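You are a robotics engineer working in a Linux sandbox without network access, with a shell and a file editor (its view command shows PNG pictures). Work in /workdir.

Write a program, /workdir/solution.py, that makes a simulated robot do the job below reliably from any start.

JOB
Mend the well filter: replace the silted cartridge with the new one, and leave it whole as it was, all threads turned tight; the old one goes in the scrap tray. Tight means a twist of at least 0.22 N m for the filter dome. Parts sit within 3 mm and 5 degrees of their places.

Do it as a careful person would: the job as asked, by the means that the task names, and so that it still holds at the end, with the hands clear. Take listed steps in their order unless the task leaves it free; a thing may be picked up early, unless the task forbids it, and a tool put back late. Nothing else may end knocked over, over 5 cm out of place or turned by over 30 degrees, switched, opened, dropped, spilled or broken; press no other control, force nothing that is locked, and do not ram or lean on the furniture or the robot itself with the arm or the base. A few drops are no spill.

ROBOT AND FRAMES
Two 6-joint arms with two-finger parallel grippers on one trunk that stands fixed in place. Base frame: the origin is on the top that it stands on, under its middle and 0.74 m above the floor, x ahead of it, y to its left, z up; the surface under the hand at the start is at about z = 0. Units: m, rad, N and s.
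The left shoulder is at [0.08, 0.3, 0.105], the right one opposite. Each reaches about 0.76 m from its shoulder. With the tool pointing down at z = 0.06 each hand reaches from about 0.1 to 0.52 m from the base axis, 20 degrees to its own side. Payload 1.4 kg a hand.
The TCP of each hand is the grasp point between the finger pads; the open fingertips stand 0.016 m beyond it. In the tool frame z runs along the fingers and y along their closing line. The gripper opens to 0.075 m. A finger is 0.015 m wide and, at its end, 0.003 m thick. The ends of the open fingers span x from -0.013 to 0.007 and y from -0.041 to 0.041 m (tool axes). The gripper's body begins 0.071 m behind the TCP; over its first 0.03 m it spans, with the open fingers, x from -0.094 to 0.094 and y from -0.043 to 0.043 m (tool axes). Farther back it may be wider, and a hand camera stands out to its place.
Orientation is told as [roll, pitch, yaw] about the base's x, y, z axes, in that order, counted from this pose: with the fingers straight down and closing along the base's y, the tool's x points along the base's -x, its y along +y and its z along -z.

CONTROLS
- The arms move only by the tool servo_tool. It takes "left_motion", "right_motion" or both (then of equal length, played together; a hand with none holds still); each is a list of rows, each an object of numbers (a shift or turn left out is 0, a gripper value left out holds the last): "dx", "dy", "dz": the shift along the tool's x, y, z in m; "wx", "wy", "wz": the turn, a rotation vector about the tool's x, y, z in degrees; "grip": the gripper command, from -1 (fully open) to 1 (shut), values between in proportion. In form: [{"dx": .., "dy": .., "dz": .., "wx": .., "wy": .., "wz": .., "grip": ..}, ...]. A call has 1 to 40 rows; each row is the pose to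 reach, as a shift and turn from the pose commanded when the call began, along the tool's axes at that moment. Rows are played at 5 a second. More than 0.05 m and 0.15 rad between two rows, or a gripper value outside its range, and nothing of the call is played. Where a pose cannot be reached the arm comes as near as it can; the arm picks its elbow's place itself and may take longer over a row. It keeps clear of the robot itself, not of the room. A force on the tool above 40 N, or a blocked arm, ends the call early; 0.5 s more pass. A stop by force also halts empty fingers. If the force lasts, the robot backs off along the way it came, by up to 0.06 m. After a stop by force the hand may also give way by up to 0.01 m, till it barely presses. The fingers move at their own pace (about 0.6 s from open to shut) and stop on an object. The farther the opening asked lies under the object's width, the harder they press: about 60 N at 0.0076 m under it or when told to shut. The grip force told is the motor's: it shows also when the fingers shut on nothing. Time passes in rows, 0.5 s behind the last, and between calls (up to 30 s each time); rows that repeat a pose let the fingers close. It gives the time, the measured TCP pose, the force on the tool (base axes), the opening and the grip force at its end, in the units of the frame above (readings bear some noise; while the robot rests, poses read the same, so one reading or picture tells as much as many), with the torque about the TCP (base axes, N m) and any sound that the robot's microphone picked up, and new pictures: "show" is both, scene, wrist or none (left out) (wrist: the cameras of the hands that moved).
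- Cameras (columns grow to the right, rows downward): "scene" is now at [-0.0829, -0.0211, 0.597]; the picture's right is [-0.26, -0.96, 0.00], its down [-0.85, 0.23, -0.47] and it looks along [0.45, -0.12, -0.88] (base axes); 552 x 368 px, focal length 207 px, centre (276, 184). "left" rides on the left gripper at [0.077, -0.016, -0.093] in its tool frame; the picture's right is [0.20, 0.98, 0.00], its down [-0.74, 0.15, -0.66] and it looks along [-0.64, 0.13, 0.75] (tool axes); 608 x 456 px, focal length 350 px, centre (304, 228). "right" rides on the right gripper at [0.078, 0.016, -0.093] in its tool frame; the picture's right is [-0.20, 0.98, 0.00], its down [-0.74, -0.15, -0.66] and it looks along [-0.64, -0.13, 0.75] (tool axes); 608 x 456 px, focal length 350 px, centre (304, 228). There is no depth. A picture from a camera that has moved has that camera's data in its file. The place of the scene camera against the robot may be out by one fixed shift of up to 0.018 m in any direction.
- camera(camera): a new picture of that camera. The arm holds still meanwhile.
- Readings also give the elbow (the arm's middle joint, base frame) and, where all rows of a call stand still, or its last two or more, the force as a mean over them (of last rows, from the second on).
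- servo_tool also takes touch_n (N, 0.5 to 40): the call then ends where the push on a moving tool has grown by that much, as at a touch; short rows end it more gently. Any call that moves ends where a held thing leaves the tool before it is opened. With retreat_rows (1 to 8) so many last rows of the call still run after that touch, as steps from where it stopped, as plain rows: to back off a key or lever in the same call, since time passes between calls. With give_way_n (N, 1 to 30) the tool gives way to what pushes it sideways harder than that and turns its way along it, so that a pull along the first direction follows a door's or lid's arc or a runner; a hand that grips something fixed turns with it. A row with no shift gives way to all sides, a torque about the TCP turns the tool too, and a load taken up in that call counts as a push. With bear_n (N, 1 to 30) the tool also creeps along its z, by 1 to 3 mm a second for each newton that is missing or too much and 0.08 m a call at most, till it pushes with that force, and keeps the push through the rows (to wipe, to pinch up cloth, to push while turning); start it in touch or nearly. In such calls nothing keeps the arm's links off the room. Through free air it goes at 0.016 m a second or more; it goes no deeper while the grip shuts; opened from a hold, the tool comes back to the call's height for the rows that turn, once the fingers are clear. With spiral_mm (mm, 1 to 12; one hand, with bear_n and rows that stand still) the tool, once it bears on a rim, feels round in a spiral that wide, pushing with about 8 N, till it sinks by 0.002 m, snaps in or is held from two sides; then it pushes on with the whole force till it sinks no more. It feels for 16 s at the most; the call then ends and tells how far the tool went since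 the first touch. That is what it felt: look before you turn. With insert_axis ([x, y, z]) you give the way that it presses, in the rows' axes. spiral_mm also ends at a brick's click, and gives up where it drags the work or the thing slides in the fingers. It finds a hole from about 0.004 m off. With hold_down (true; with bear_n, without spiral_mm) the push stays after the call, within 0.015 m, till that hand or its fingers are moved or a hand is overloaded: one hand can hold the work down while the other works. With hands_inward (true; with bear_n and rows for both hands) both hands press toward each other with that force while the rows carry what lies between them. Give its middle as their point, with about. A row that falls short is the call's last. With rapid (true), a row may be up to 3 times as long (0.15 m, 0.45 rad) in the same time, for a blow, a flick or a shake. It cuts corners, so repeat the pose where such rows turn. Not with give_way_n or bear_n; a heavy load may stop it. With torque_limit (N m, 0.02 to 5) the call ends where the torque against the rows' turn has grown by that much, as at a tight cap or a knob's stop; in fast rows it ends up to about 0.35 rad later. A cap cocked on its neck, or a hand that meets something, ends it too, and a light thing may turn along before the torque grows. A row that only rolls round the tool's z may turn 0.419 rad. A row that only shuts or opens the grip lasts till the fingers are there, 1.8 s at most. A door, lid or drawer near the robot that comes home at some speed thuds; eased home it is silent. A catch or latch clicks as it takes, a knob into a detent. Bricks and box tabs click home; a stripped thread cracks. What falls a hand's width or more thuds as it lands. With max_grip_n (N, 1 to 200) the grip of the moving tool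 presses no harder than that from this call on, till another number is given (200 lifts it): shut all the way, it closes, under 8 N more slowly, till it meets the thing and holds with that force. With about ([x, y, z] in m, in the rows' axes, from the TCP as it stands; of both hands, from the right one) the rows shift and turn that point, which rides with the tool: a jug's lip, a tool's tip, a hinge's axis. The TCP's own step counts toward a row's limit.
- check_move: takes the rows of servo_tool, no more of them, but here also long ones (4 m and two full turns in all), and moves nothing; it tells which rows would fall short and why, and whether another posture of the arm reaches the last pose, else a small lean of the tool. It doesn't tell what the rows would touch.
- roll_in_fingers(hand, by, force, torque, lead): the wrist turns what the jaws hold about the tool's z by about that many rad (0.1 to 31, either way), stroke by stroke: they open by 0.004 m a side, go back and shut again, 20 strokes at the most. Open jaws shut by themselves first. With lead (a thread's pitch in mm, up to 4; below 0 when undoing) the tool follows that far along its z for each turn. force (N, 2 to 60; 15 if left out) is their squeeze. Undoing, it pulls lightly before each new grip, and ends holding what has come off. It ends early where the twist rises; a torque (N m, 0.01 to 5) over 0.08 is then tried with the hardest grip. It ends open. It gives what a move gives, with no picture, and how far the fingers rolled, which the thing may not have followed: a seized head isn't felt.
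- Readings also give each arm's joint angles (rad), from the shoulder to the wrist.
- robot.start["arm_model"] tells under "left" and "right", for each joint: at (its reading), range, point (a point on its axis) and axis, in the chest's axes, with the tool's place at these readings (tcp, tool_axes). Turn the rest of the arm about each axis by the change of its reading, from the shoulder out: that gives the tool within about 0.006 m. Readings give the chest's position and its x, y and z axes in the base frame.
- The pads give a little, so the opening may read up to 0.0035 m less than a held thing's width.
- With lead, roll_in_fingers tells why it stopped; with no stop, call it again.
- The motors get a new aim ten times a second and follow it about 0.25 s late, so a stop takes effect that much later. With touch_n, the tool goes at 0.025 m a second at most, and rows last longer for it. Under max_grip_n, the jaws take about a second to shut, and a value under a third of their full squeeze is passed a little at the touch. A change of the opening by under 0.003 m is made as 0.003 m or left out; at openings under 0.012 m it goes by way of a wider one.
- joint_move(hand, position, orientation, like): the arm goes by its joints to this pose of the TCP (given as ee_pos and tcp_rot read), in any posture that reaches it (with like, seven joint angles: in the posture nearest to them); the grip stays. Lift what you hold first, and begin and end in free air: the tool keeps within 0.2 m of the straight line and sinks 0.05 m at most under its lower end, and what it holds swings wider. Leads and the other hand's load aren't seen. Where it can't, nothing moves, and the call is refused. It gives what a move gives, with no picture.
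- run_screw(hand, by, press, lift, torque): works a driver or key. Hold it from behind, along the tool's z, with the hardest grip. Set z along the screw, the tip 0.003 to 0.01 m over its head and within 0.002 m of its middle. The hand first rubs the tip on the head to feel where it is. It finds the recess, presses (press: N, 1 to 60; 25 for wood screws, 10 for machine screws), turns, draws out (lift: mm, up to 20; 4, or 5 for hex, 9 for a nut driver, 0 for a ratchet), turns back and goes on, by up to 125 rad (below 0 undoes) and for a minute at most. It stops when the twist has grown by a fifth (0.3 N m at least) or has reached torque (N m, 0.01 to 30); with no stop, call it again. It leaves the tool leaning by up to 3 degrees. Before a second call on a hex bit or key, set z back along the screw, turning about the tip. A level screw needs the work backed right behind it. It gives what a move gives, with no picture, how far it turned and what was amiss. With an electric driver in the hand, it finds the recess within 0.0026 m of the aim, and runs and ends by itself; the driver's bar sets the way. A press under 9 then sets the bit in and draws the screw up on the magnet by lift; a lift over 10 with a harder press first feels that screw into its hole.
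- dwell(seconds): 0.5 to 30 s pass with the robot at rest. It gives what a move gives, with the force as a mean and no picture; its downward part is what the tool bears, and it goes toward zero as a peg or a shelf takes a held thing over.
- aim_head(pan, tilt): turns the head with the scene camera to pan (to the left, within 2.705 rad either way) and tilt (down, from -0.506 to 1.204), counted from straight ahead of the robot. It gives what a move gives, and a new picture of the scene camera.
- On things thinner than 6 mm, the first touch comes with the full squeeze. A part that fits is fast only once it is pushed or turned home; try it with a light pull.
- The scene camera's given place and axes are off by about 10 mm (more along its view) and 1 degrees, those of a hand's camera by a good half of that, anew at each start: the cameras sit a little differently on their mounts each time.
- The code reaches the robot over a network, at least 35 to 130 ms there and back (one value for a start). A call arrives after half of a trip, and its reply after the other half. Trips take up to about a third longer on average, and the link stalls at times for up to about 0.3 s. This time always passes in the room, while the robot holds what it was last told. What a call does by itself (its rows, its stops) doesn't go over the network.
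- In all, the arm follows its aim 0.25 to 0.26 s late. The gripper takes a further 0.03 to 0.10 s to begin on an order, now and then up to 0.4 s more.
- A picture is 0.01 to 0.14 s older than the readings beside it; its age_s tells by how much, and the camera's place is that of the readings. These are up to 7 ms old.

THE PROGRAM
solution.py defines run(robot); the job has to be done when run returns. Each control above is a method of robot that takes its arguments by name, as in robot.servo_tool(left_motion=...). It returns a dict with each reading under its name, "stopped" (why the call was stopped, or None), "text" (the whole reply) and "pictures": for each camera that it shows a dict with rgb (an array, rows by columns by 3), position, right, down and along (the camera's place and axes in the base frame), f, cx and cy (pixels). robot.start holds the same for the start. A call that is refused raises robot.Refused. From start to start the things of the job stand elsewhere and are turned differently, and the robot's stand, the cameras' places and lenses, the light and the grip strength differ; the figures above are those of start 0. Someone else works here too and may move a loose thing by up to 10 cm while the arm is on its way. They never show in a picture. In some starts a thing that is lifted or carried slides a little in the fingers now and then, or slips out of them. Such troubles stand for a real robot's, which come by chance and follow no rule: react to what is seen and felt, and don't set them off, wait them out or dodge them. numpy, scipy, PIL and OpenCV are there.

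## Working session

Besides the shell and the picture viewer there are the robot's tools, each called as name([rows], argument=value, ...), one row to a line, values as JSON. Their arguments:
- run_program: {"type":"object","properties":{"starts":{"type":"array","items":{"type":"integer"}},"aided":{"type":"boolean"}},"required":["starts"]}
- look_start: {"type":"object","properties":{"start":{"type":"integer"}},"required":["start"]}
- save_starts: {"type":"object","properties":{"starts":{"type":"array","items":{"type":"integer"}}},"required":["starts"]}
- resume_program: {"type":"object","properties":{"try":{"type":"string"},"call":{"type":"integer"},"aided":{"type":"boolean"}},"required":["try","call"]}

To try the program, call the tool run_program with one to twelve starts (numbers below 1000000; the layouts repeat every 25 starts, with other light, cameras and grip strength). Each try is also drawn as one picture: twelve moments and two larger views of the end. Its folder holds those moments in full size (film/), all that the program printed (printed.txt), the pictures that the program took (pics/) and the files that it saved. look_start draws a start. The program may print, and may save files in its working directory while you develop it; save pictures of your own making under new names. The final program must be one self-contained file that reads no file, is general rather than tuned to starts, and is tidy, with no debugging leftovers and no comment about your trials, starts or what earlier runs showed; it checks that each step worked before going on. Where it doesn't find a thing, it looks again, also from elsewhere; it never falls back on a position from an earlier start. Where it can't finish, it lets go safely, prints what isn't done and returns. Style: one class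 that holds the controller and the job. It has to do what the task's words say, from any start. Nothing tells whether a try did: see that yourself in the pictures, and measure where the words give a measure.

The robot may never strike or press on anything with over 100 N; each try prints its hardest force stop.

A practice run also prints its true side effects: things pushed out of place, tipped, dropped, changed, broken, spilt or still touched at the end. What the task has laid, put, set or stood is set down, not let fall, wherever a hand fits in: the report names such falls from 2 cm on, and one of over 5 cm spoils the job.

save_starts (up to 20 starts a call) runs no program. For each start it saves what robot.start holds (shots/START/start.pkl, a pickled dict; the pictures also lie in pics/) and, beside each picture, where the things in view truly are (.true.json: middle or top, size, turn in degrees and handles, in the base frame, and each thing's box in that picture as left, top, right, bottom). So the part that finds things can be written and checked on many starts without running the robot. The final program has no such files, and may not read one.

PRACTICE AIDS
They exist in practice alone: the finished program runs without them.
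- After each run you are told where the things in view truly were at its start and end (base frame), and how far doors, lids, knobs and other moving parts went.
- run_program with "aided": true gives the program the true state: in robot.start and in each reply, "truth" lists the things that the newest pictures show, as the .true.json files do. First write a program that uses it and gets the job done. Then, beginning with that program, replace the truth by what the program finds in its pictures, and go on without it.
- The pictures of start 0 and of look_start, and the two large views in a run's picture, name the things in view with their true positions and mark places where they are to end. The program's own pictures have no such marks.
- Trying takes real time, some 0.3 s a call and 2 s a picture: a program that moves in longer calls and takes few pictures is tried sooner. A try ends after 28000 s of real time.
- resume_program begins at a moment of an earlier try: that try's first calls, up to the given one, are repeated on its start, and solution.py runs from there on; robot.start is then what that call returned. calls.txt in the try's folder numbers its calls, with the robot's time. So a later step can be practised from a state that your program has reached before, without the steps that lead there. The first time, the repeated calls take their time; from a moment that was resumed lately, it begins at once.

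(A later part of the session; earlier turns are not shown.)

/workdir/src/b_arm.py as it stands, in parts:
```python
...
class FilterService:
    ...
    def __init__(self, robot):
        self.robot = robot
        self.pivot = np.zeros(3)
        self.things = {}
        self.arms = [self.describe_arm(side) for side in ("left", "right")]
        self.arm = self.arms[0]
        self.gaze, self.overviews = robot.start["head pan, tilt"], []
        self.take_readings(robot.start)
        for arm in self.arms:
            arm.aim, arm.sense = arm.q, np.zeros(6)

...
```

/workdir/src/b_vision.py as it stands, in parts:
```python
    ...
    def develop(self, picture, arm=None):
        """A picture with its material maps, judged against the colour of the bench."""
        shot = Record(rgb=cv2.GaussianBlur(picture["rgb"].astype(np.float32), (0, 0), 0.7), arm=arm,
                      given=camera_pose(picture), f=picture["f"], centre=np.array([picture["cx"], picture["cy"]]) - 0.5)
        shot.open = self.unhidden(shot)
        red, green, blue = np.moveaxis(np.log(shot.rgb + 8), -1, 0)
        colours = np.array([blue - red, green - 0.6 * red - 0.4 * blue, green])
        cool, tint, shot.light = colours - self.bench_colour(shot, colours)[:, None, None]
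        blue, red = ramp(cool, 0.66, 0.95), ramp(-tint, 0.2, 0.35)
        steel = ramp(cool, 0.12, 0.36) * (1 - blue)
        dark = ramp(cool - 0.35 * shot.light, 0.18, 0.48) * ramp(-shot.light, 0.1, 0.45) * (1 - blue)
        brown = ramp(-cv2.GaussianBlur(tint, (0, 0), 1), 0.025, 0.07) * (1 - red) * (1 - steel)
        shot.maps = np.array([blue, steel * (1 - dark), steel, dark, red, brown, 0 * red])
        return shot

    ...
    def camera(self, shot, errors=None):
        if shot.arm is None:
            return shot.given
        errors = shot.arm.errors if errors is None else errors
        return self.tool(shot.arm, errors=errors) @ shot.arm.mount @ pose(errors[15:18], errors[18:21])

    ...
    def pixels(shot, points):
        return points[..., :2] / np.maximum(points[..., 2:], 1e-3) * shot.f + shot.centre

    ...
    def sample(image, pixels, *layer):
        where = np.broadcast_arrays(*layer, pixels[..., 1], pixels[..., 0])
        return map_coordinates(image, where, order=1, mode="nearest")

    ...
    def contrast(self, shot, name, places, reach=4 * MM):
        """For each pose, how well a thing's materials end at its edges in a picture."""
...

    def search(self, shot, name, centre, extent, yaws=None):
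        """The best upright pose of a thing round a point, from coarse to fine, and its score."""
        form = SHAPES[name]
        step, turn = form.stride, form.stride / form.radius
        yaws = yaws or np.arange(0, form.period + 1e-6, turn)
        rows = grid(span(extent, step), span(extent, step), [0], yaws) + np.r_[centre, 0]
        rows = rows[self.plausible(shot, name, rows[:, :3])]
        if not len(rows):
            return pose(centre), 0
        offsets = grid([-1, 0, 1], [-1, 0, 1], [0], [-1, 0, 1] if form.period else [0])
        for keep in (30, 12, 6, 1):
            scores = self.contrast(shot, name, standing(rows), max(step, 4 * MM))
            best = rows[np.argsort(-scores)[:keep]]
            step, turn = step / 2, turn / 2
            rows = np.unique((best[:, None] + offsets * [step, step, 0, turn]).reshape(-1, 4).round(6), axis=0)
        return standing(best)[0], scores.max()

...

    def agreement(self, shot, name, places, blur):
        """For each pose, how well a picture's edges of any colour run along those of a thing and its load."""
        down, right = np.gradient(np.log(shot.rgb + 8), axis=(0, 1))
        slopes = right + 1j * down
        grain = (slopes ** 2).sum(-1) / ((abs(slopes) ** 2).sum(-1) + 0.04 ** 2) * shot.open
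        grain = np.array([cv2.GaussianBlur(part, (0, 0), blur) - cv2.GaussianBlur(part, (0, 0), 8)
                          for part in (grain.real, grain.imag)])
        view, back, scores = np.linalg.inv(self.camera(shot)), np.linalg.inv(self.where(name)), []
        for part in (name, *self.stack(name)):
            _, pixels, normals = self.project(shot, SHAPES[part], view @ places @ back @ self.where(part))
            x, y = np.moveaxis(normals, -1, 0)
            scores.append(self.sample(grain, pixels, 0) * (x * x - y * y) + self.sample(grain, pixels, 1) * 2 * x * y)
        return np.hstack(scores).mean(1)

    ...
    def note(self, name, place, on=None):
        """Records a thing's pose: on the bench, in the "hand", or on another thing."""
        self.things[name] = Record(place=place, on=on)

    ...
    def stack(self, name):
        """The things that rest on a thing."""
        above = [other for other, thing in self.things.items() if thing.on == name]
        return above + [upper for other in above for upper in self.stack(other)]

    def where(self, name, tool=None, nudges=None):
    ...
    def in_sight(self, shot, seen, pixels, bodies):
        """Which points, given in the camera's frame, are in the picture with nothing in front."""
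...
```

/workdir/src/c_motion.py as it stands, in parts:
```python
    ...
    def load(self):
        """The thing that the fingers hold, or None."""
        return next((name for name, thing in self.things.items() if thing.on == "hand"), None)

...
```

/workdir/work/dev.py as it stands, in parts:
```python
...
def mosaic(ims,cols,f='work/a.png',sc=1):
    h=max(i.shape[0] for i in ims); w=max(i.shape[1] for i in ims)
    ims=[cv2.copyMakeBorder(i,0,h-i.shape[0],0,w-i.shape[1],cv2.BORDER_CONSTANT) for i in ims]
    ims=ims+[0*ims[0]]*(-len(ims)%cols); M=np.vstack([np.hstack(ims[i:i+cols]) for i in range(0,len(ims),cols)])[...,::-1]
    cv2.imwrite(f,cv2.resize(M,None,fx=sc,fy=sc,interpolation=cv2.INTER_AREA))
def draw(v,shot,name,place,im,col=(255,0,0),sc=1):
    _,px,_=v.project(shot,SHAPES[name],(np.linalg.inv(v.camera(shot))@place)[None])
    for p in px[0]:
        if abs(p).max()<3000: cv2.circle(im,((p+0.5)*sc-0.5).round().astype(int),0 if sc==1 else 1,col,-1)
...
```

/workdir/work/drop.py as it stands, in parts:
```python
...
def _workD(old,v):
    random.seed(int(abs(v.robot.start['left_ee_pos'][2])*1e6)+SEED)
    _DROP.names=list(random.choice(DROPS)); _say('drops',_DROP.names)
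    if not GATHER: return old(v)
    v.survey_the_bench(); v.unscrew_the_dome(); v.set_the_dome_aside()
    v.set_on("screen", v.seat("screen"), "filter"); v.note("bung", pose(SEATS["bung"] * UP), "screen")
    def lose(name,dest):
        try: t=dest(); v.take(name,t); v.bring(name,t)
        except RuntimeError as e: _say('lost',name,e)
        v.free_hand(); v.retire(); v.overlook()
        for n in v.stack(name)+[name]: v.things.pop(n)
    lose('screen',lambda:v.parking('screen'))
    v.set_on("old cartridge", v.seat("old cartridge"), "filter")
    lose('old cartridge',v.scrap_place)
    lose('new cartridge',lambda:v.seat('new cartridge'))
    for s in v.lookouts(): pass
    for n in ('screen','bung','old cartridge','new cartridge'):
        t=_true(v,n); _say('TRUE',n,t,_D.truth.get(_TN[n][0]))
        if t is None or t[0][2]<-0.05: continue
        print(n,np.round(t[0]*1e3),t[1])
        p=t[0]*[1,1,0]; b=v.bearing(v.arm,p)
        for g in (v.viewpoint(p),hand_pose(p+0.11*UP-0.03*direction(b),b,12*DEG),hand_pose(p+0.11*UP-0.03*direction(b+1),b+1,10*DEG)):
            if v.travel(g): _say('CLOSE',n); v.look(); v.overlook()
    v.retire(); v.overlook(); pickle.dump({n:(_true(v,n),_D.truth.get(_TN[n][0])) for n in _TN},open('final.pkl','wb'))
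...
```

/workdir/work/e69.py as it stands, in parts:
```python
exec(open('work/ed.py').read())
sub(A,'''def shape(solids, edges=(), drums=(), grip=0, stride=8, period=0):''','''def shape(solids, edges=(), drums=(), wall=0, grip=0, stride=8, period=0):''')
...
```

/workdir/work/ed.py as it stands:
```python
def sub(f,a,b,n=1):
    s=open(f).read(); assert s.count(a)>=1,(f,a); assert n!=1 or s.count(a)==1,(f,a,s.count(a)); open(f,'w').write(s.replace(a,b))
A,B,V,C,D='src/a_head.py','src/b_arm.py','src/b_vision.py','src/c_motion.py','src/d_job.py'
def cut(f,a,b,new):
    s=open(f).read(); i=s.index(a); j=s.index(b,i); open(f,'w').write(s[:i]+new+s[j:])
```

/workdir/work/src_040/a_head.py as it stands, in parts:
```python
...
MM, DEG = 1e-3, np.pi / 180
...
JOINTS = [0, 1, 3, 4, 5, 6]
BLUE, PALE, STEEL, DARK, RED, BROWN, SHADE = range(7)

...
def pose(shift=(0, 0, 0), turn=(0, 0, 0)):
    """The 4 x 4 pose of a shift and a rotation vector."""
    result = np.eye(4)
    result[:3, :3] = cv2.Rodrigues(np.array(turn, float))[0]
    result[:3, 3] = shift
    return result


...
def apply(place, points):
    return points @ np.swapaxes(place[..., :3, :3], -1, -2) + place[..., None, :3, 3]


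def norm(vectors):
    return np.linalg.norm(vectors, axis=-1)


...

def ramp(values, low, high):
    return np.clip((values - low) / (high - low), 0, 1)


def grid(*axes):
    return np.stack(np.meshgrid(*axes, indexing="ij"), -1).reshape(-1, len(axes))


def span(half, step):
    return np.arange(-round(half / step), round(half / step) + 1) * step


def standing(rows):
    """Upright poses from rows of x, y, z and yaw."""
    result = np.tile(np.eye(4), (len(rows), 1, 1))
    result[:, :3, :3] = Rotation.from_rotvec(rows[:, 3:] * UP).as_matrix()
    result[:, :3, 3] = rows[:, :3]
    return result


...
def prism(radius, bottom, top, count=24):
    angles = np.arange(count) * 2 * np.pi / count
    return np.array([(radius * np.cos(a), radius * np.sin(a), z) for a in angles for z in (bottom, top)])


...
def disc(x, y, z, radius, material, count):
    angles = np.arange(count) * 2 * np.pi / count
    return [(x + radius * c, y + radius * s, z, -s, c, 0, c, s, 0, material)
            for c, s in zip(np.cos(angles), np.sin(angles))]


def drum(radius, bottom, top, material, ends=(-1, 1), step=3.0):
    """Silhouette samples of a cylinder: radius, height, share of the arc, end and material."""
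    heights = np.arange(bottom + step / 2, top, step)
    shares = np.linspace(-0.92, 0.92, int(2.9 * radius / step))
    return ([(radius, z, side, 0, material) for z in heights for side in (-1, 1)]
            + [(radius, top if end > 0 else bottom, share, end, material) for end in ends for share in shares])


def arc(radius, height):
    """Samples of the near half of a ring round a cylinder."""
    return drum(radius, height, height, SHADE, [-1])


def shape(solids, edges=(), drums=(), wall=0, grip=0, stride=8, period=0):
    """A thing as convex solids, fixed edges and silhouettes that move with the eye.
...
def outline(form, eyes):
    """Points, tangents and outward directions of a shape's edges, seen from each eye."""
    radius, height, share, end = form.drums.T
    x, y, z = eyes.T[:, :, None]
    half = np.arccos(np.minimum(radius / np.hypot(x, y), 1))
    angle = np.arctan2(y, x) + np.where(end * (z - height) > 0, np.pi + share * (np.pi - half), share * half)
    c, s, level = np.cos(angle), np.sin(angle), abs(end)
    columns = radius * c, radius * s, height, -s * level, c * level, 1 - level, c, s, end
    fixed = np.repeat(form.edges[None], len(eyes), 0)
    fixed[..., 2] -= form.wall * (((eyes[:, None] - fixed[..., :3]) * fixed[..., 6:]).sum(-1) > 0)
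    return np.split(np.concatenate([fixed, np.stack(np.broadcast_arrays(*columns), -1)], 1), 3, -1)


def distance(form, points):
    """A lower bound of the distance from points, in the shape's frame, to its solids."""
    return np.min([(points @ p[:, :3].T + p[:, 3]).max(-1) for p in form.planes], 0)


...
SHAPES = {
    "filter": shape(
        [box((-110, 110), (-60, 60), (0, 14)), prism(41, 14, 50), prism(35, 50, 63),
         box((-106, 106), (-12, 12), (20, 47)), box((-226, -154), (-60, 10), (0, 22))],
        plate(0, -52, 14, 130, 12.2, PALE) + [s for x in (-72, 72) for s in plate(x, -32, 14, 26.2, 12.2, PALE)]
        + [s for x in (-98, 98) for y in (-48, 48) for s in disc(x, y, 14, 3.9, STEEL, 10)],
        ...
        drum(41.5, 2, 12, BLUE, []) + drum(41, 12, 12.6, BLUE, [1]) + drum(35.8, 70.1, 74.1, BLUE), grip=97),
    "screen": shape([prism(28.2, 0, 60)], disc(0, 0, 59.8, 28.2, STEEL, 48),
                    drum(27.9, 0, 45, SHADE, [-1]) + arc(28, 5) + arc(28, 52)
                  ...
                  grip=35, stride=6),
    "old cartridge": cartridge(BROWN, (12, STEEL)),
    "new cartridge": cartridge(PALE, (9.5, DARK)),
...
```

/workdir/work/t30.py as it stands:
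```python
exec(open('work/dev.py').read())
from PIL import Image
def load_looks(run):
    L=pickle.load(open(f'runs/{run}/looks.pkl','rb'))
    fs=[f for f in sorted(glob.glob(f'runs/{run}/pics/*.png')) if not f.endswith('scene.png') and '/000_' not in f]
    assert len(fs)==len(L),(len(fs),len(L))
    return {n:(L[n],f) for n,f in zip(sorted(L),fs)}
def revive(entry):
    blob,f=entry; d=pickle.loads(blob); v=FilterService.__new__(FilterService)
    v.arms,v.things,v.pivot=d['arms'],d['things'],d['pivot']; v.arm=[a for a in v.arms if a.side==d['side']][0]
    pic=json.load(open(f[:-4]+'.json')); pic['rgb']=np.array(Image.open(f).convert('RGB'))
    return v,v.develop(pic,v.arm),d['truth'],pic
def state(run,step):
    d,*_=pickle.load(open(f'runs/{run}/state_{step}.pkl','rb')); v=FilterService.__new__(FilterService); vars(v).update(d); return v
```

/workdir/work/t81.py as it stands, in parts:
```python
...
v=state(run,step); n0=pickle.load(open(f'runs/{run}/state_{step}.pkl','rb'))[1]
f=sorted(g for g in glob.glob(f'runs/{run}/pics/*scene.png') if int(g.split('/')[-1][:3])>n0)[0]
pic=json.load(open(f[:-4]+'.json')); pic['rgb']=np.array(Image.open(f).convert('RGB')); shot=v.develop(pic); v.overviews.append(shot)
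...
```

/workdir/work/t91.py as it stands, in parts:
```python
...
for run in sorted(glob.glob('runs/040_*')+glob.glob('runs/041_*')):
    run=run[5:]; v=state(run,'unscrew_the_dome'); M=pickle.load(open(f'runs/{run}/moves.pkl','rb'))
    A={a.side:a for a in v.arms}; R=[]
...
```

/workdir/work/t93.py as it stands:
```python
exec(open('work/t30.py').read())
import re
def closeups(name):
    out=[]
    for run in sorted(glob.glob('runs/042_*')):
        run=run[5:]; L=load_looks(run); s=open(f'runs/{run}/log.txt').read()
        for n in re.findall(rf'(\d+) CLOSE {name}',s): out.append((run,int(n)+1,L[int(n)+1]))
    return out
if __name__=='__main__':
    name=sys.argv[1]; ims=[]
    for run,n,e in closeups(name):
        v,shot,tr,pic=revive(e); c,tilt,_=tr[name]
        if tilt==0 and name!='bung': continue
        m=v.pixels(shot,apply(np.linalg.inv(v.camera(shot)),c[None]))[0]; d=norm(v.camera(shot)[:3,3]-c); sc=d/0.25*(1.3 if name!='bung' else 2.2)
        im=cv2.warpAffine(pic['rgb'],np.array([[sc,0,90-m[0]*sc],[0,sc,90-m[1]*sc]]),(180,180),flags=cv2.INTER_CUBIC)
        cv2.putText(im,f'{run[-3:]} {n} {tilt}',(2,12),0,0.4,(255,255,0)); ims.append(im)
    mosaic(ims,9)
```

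View /workdir/work/a.png

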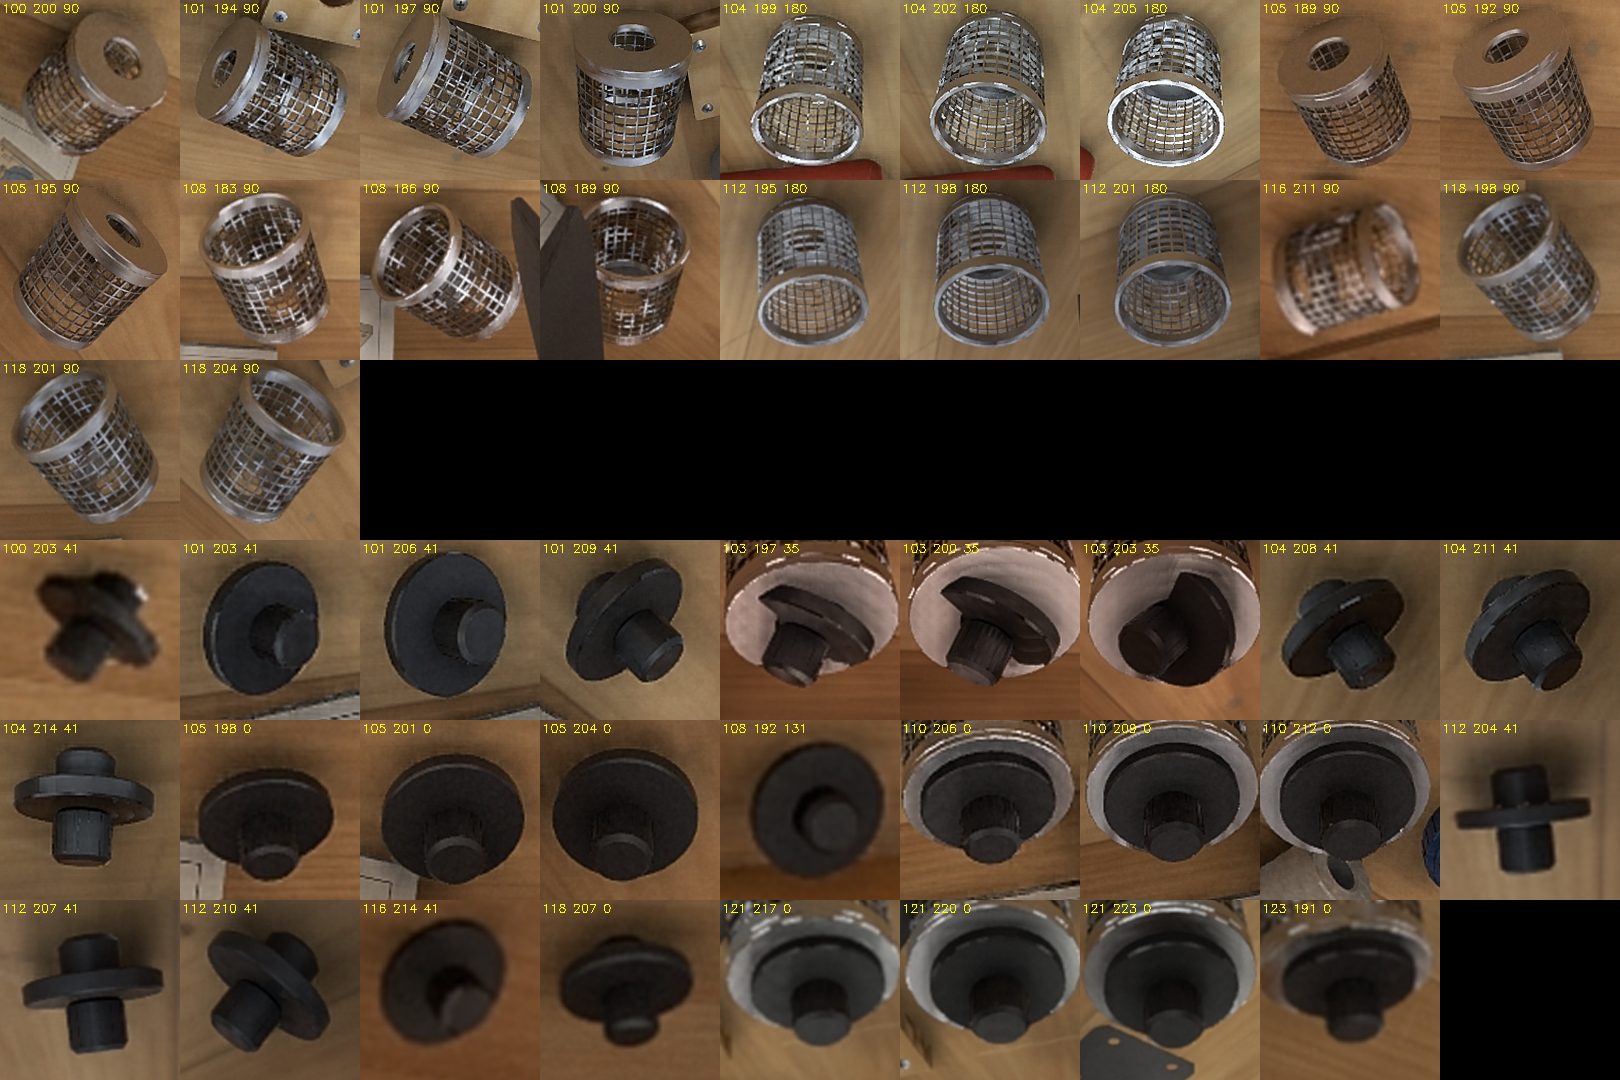

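```bash
cd /workdir; cat > work/t94.py <<'E'
exec(open('work/t93.py').read().split("if __name__")[0])
def last_overview(run):
    L=load_looks(run); n=max(L); v,shot,tr,pic=revive(L[n])
    f=sorted(glob.glob(f'runs/{run}/pics/*scene.png'))[-1]
    M=pickle.load(open(f'runs/{run}/moves.pkl','rb')); v.arm.q=M[-1][4]
    pic=json.load(open(f[:-4]+'.json')); pic['rgb']=np.array(Image.open(f).convert('RGB'))
    return v,v.develop(pic),tr,pic
if __name__=='__main__':
  ims=[]
  for run in sorted(glob.glob('runs/042_*')):
    v,shot,tr,pic=last_overview(run[5:])
    for name in ('screen','bung','old cartridge','new cartridge'):
        c,tilt,_=tr[name]; m=v.pixels(shot,apply(np.linalg.inv(v.camera(shot)),c[None]))[0]; sc=2.5
        W=np.array([[sc,0,65-m[0]*sc],[0,sc,65-m[1]*sc]])
        im=cv2.warpAffine(pic['rgb'],W,(130,130),flags=cv2.INTER_CUBIC); cv2.putText(im,f'{run[-3:]} {tilt}',(2,12),0,0.4,(255,255,0))
        mp=(np.stack([shot.maps[BROWN],shot.maps[DARK],shot.maps[STEEL]],-1)*255*(0.4+0.6*shot.open[...,None])).astype(np.uint8)
        ims+=[im,cv2.warpAffine(mp,W,(130,130))]
  mosaic(ims,16,sc=0.9)
E
python work/t94.py
```

```text
(no output)
```

View /workdir/work/a.png

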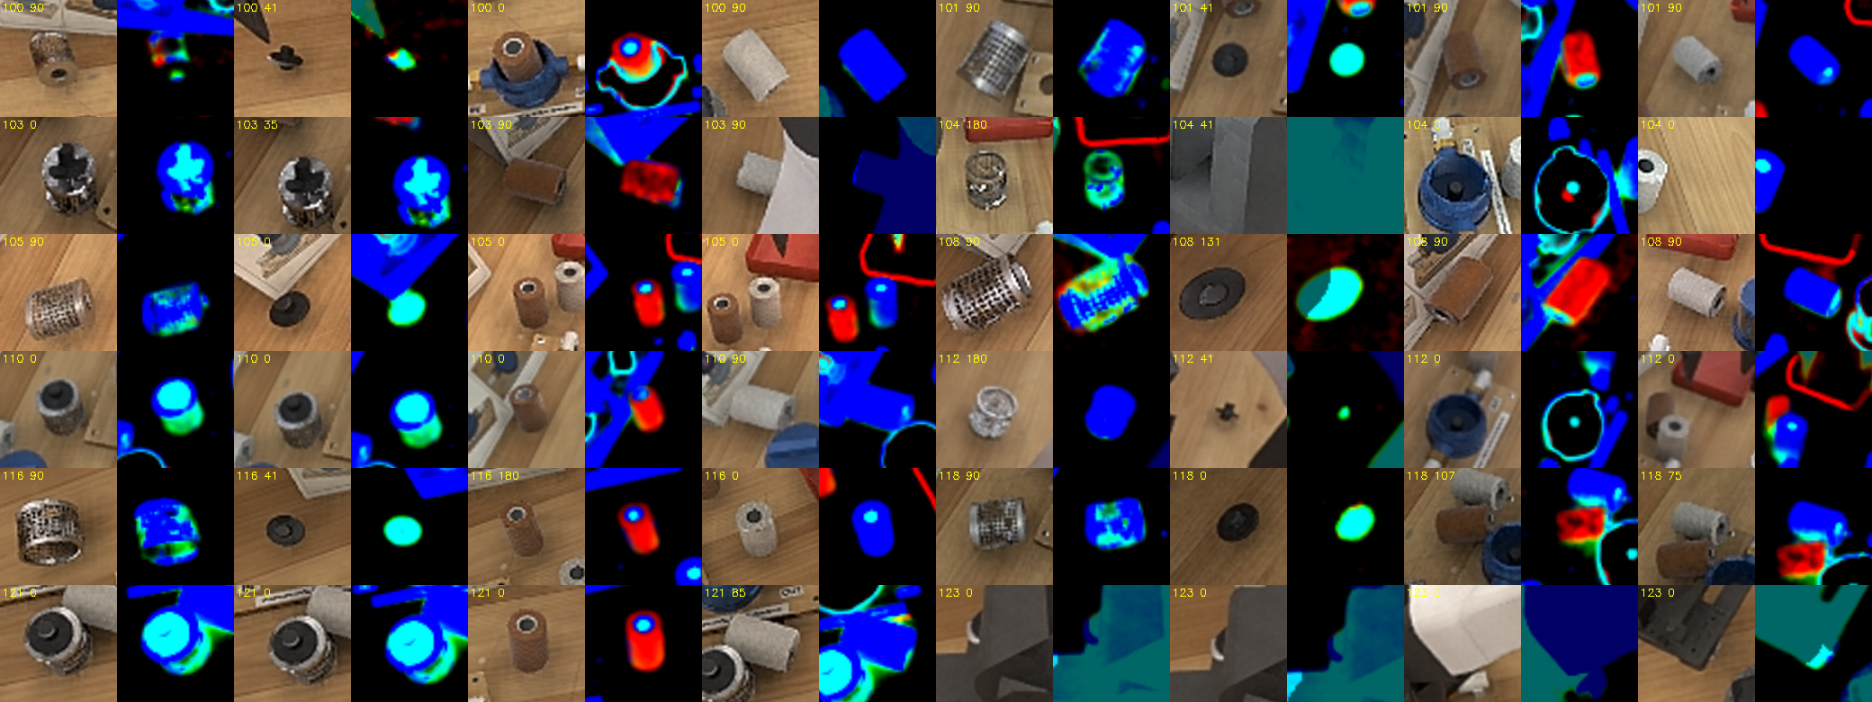

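```bash
cd /workdir; cat > work/t95.py <<'E'
exec(open('work/t94.py').read().split("if __name__=='__main__':\n  ims")[0])
def mesh(shot):
    L=shot.light; t=cv2.GaussianBlur(abs(L-cv2.GaussianBlur(L,(0,0),2)),(0,0),2)
    return t
ims=[]; name='screen'; seen=set()
def add(v,shot,tr,pic,half):
    c,tilt,_=tr[name]; m=v.pixels(shot,apply(np.linalg.inv(v.camera(shot)),c[None]))[0]; d=norm(v.camera(shot)[:3,3]-c); sc=d/0.25*1.0*350/shot.f
    W=np.array([[sc,0,75-m[0]*sc],[0,sc,75-m[1]*sc]]); g=lambda a:np.repeat((a.clip(0,1)*255).astype(np.uint8)[...,None],3,-1)
    for im in (pic['rgb'],g(shot.maps[STEEL]),g(mesh(shot)/0.12)): ims.append(cv2.warpAffine(im,W,(150,150)))
for run,n,e in closeups(name):
    v,shot,tr,pic=revive(e)
    if (run,0) in seen and (run,1) in seen: continue
    seen.add((run,int((run,0) in seen))); add(v,shot,tr,pic,0)
for run in sorted(glob.glob('runs/042_*'))[:10]: add(*last_overview(run[5:]),0)
mosaic(ims,12)
E
python work/t95.py
```

```text
(no output)
```

View /workdir/work/a.png

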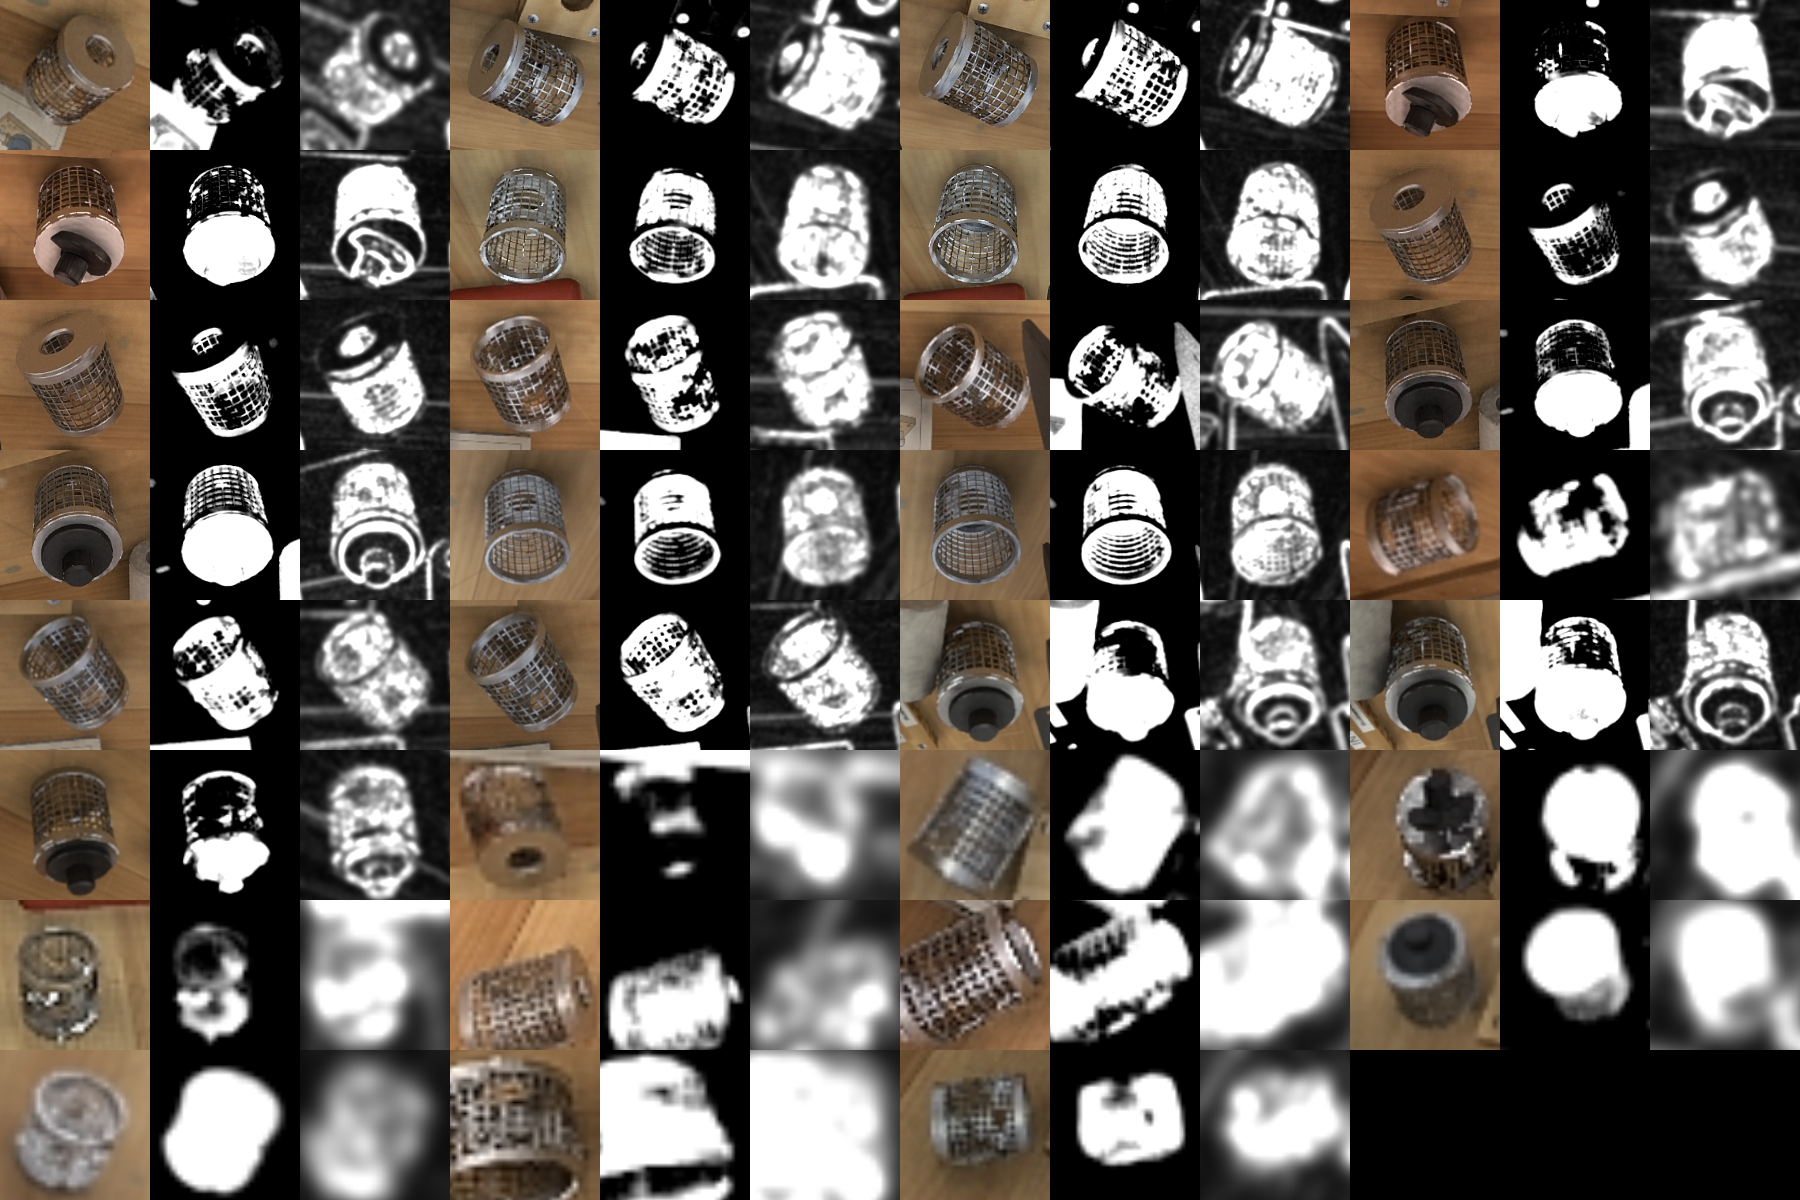

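```bash
cd /workdir; cp -r src work/src_041; python - <<'E'
exec(open('work/ed.py').read())
sub(A,"BLUE, PALE, STEEL, DARK, RED, BROWN, SHADE = range(7)","BLUE, PALE, STEEL, DARK, RED, BROWN, MESH, SHADE = range(8)")
sub(A,'''def ramp(values''','''def tilt_of(place):
    return np.arccos(np.clip(place[2, 2], -1, 1))


def ramp(values''')
sub(A,'''    return drum(radius, height, height, SHADE, [-1])
''','''    return [(radius, height, share, 2, SHADE) for _, _, share, _, _ in drum(radius, 0, 0, SHADE, [1])]
''')
sub(A,'''    angle = np.arctan2(y, x) + np.where(end * (z - height) > 0, np.pi + share * (np.pi - half), share * half)
    c, s, level = np.cos(angle), np.sin(angle), abs(end)
''','''    angle = np.arctan2(y, x) + np.where(np.sign(z - height) == end, np.pi + share * (np.pi - half), share * half)
    c, s, level = np.cos(angle), np.sin(angle), np.sign(abs(end))
''')
sub(A,'''def distance(form, points):''','''def resting(form, tilt):
    """The pose of a shape that rests on the bench at a tilt, with its middle over the origin."""
    place = pose(turn=(0, tilt, 0))
    return pose((-np.sin(tilt) * form.height / 2, 0, -apply(place, form.corners)[:, 2].min())) @ place


def distance(form, points):''')
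cut(A,'    "screen": shape(','    "old cartridge": cartridge','''    "screen": shape([prism(28.2, 0, 60)], disc(0, 0, 59.8, 28.2, STEEL, 48) + disc(0, 0, 60, 12, SHADE, 24),
                    arc(28, 5) + arc(28, 52) + [s for k in range(6) for s in arc(27.5, 17.5 + 5.6 * k)[::2]]
                    + drum(27.9, 0, 59.8, MESH), grip=50),
    "bung": shape([prism(8, 0, 12), prism(22, 12, 16), prism(9, 16, 32)], (),
                  arc(21.8, 16.3) + arc(9, 31) + drum(8.8, 0.5, 11, DARK, [-1], 1.5)
                  + drum(21.75, 11.4, 16.1, DARK) + drum(9.1, 16, 31.3, DARK, [1], 1), grip=35, stride=6),
''')
sub(V,'''        shot.maps = np.array([blue, steel * (1 - dark), steel, dark, red, brown, 0 * red])
''','''        grain = 255 * ramp(abs(shot.light - cv2.GaussianBlur(shot.light, (0, 0), 2)), 0.015, 0.05)
        mesh = np.maximum(steel, cv2.medianBlur(grain.astype(np.uint8), 9) / 255)
        shot.maps = np.array([blue, steel * (1 - dark), steel, dark, red, brown, mesh, 0 * red])
''')
cut(V,"    def search(self","    def agreement(",'''    def search(self, shot, name, centre, extent, yaws=None, tilt=0):
        """The best pose of a thing that rests round a point, from coarse to fine, and its score."""
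        form = SHAPES[name]
        step, turn, rest = form.stride, form.stride / form.radius, resting(form, tilt * DEG)
        period = 2 * np.pi if tilt % 180 else form.period
        points = grid(span(extent, step), span(extent, step), [0]) + centre
        rows = np.array([(*point, yaw) for point in points[self.plausible(shot, name, points, rest)]
                         for yaw in yaws or np.arange(0, period + 1e-6, turn)])
        if not len(rows):
            return pose(centre), 0
        offsets = grid([-1, 0, 1], [-1, 0, 1], [0], [-1, 0, 1] if period else [0])
        for keep in (30, 12, 6, 1):
            scores = self.contrast(shot, name, standing(rows) @ rest, max(step, 4 * MM))
            best = rows[np.argsort(-scores)[:keep]]
            step, turn = step / 2, turn / 2
            rows = np.unique((best[:, None] + offsets * [step, step, 0, turn]).reshape(-1, 4).round(6), axis=0)
        return standing(best)[0] @ rest, scores.max()

    def plausible(self, shot, name, points, rest):
        """Which of the points are in the picture, within the arms' range and not taken by another thing."""
        form = SHAPES[name]
        seen = apply(np.linalg.inv(self.camera(shot)), points + apply(rest, form.corners).mean(0))
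        free = (seen[:, 2] > 0.04) & (abs(self.pixels(shot, seen) - shot.centre) < shot.centre).all(1)
        free &= np.min([norm(points - arm.points[0]) for arm in self.arms], 0) < 0.6 + form.radius
        if name in self.fallen:
            free &= self.sample(shot.maps[form.material[-1]] * shot.open, self.pixels(shot, seen)) > 0.2
        if points[0, 2] < 0.01:
            for other in set(self.things) - {name, "tray"}:
                if self.things[other].on is None:
                    free &= distance(SHAPES[other], apply(np.linalg.inv(self.where(other)), points)) > 5 * MM
        return free

''')
sub(B,"        self.things = {}\n","        self.things, self.fallen = {}, set()\n")
E
sed -i "s/v.arms,v.things,v.pivot=d\['arms'\]/v.fallen=d.get('fallen',set()); v.arms,v.things,v.pivot=d['arms']/; s/vars(v).update(d); return v/v.fallen=set(); vars(v).update(d); return v/" work/t30.py
cat > work/t96.py <<'E'
exec(open('work/t94.py').read().split("if __name__=='__main__':\n  ims")[0])
RESTS={'screen':(0,90,180),'bung':(0,41,131,180),'old cartridge':(0,90),'new cartridge':(0,90)}
for run in sorted(glob.glob('runs/042_*'))[:-1]:
    v,shot,tr,pic=last_overview(run[5:]); v.fallen=set(RESTS); out=[]
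    for name in RESTS:
        c,tilt,_=tr[name]
        if c[2]>0.055 and name!='x': continue
        t=time.time(); F=[v.search(shot,name,(0.3,0,0),0.8,tilt=k) for k in RESTS[name]]; k=np.argmax([f[1] for f in F]); P,s=F[k]
        m=apply(P,np.array([[0,0,SHAPES[name].height/2]]))[0]
        out.append(f"{name[:4]} {tilt}>{RESTS[name][k]} {s:.2f} d={norm(m-c)*1e3:.0f} ({time.time()-t:.0f}s)")
    print(run[-3:],' | '.join(out))
E
python work/t96.py
```

```text
100 scre 90>90 0.54 d=435 (10s) | bung 41>41 0.70 d=11 (2s) | new  90>90 0.76 d=11 (1s)
101 scre 90>90 0.61 d=367 (6s) | bung 41>41 0.61 d=353 (2s) | old  90>90 0.58 d=4 (0s) | new  90>90 0.90 d=4 (1s)
103 scre 0>0 0.50 d=12 (5s) | old  90>90 0.39 d=17 (0s) | new  90>90 0.45 d=342 (1s)
104 scre 180>90 0.42 d=17 (6s) | bung 41>41 0.65 d=519 (2s) | new  0>0 0.81 d=67 (1s)
105 scre 90>90 0.44 d=379 (9s) | bung 0>41 0.64 d=586 (3s) | old  0>0 0.67 d=20 (0s) | new  0>90 0.77 d=15 (1s)
108 scre 90>90 0.42 d=7 (7s) | bung 131>180 0.57 d=955 (2s) | old  90>90 0.64 d=3 (0s) | new  90>90 0.77 d=2 (1s)
110 scre 0>90 0.46 d=6 (6s) | old  0>90 0.62 d=19 (0s) | new  90>90 0.65 d=6 (1s)
112 scre 180>90 0.64 d=8 (5s) | bung 41>41 0.66 d=10 (2s) | new  0>0 0.72 d=82 (1s)
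116 scre 90>90 0.56 d=489 (11s) | bung 41>41 0.65 d=431 (3s) | old  180>0 0.64 d=7 (0s) | new  0>0 0.99 d=6 (1s)
118 scre 90>90 0.47 d=205 (7s) | bung 0>41 0.56 d=418 (2s) | old  107>90 0.40 d=13 (0s) | new  75>90 0.63 d=17 (1s)
121 scre 0>90 0.53 d=241 (9s) | old  0>0 0.78 d=5 (0s) | new  85>90 0.57 d=5 (1s)
```

```bash
cd /workdir; python - <<'E'
exec(open('work/ed.py').read())
sub(V,'''        if name in self.fallen:
            free &= self.sample(shot.maps[form.material[-1]] * shot.open, self.pixels(shot, seen)) > 0.2
''','''        if name in self.fallen:
            others = [(other, view @ self.where(other)) for other in set(self.things) - {name, "tray"}]
            free &= self.sample(shot.maps[form.material[-1]] * shot.open, self.pixels(shot, seen)) > 0.2
            free &= self.in_sight(shot, seen, self.pixels(shot, seen), others)
''')
sub(V,'''        form = SHAPES[name]
        seen = apply(np.linalg.inv(self.camera(shot)), points + apply(rest''','''        form, view = SHAPES[name], np.linalg.inv(self.camera(shot))
        seen = apply(view, points + apply(rest''')
E
cat > work/t96.py <<'E'
exec(open('work/t94.py').read().split("if __name__=='__main__':\n  ims")[0])
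RESTS={'screen':(0,90,180),'bung':(0,41,131,180),'old cartridge':(0,90),'new cartridge':(0,90)}
def know(v,tr,but):
    for n in RESTS:
        v.things.pop(n,None)
        if n!=but and not(but=='screen' and n=='bung'): v.note(n,pose(tr[n][0]-[0,0,SHAPES[n].height/2]))
if __name__=='__main__':
  ims=[]
  for run in sorted(glob.glob('runs/042_*'))[:-1]:
    v,shot,tr,pic=last_overview(run[5:]); v.fallen=set(RESTS); out=[]
    for name in RESTS:
        c,tilt,_=tr[name]; know(v,tr,name)
        if c[2]>0.055: continue
        t=time.time(); F=[v.search(shot,name,(0.3,0,0),0.8,tilt=k) for k in RESTS[name]]; k=np.argmax([f[1] for f in F]); P,s=F[k]
        m=apply(P,np.array([[0,0,SHAPES[name].height/2]]))[0]
        out.append(f"{name[:4]} {tilt}>{RESTS[name][k]} {s:.2f} d={norm(m-c)*1e3:.0f}")
        if norm(m-c)>0.09:
            im=pic['rgb'].copy(); im[shot.open==0]//=2; draw(v,shot,name,P,im,(255,0,255)); cv2.circle(im,v.pixels(shot,apply(np.linalg.inv(shot.given),c[None]))[0].astype(int),14,(0,255,0)); cv2.putText(im,f'{run[-3:]} {name} {s:.2f}',(2,12),0,0.4,(255,255,0)); ims.append(im)
    print(run[-3:],' | '.join(out))
  mosaic(ims,3)
E
python work/t96.py
```

```text
100 scre 90>90 0.54 d=435 | bung 41>41 0.70 d=11 | new  90>90 0.76 d=11
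101 scre 90>90 0.42 d=2 | bung 41>41 0.61 d=353 | old  90>90 0.58 d=4 | new  90>90 0.90 d=4
103 scre 0>0 0.50 d=12 | old  90>90 0.39 d=17 | new  90>90 0.37 d=335
104 scre 180>90 0.42 d=17 | bung 41>41 0.65 d=519 | new  0>0 0.81 d=67
105 scre 90>90 0.44 d=20 | bung 0>41 0.64 d=586 | old  0>0 0.67 d=20 | new  0>90 0.77 d=15
108 scre 90>90 0.42 d=7 | bung 131>180 0.57 d=955 | old  90>90 0.64 d=3 | new  90>90 0.77 d=2
110 scre 0>90 0.46 d=6 | old  0>90 0.62 d=19 | new  90>90 0.65 d=6
112 scre 180>90 0.64 d=8 | bung 41>41 0.66 d=10 | new  0>0 0.72 d=82
116 scre 90>90 0.40 d=331 | bung 41>180 0.56 d=682 | old  180>0 0.64 d=7 | new  0>0 0.99 d=6
118 scre 90>90 0.41 d=437 | bung 0>131 0.54 d=6 | old  107>90 0.40 d=13 | new  75>90 0.63 d=17
121 scre 0>90 0.53 d=241 | old  0>0 0.78 d=5 | new  85>90 0.57 d=5
```

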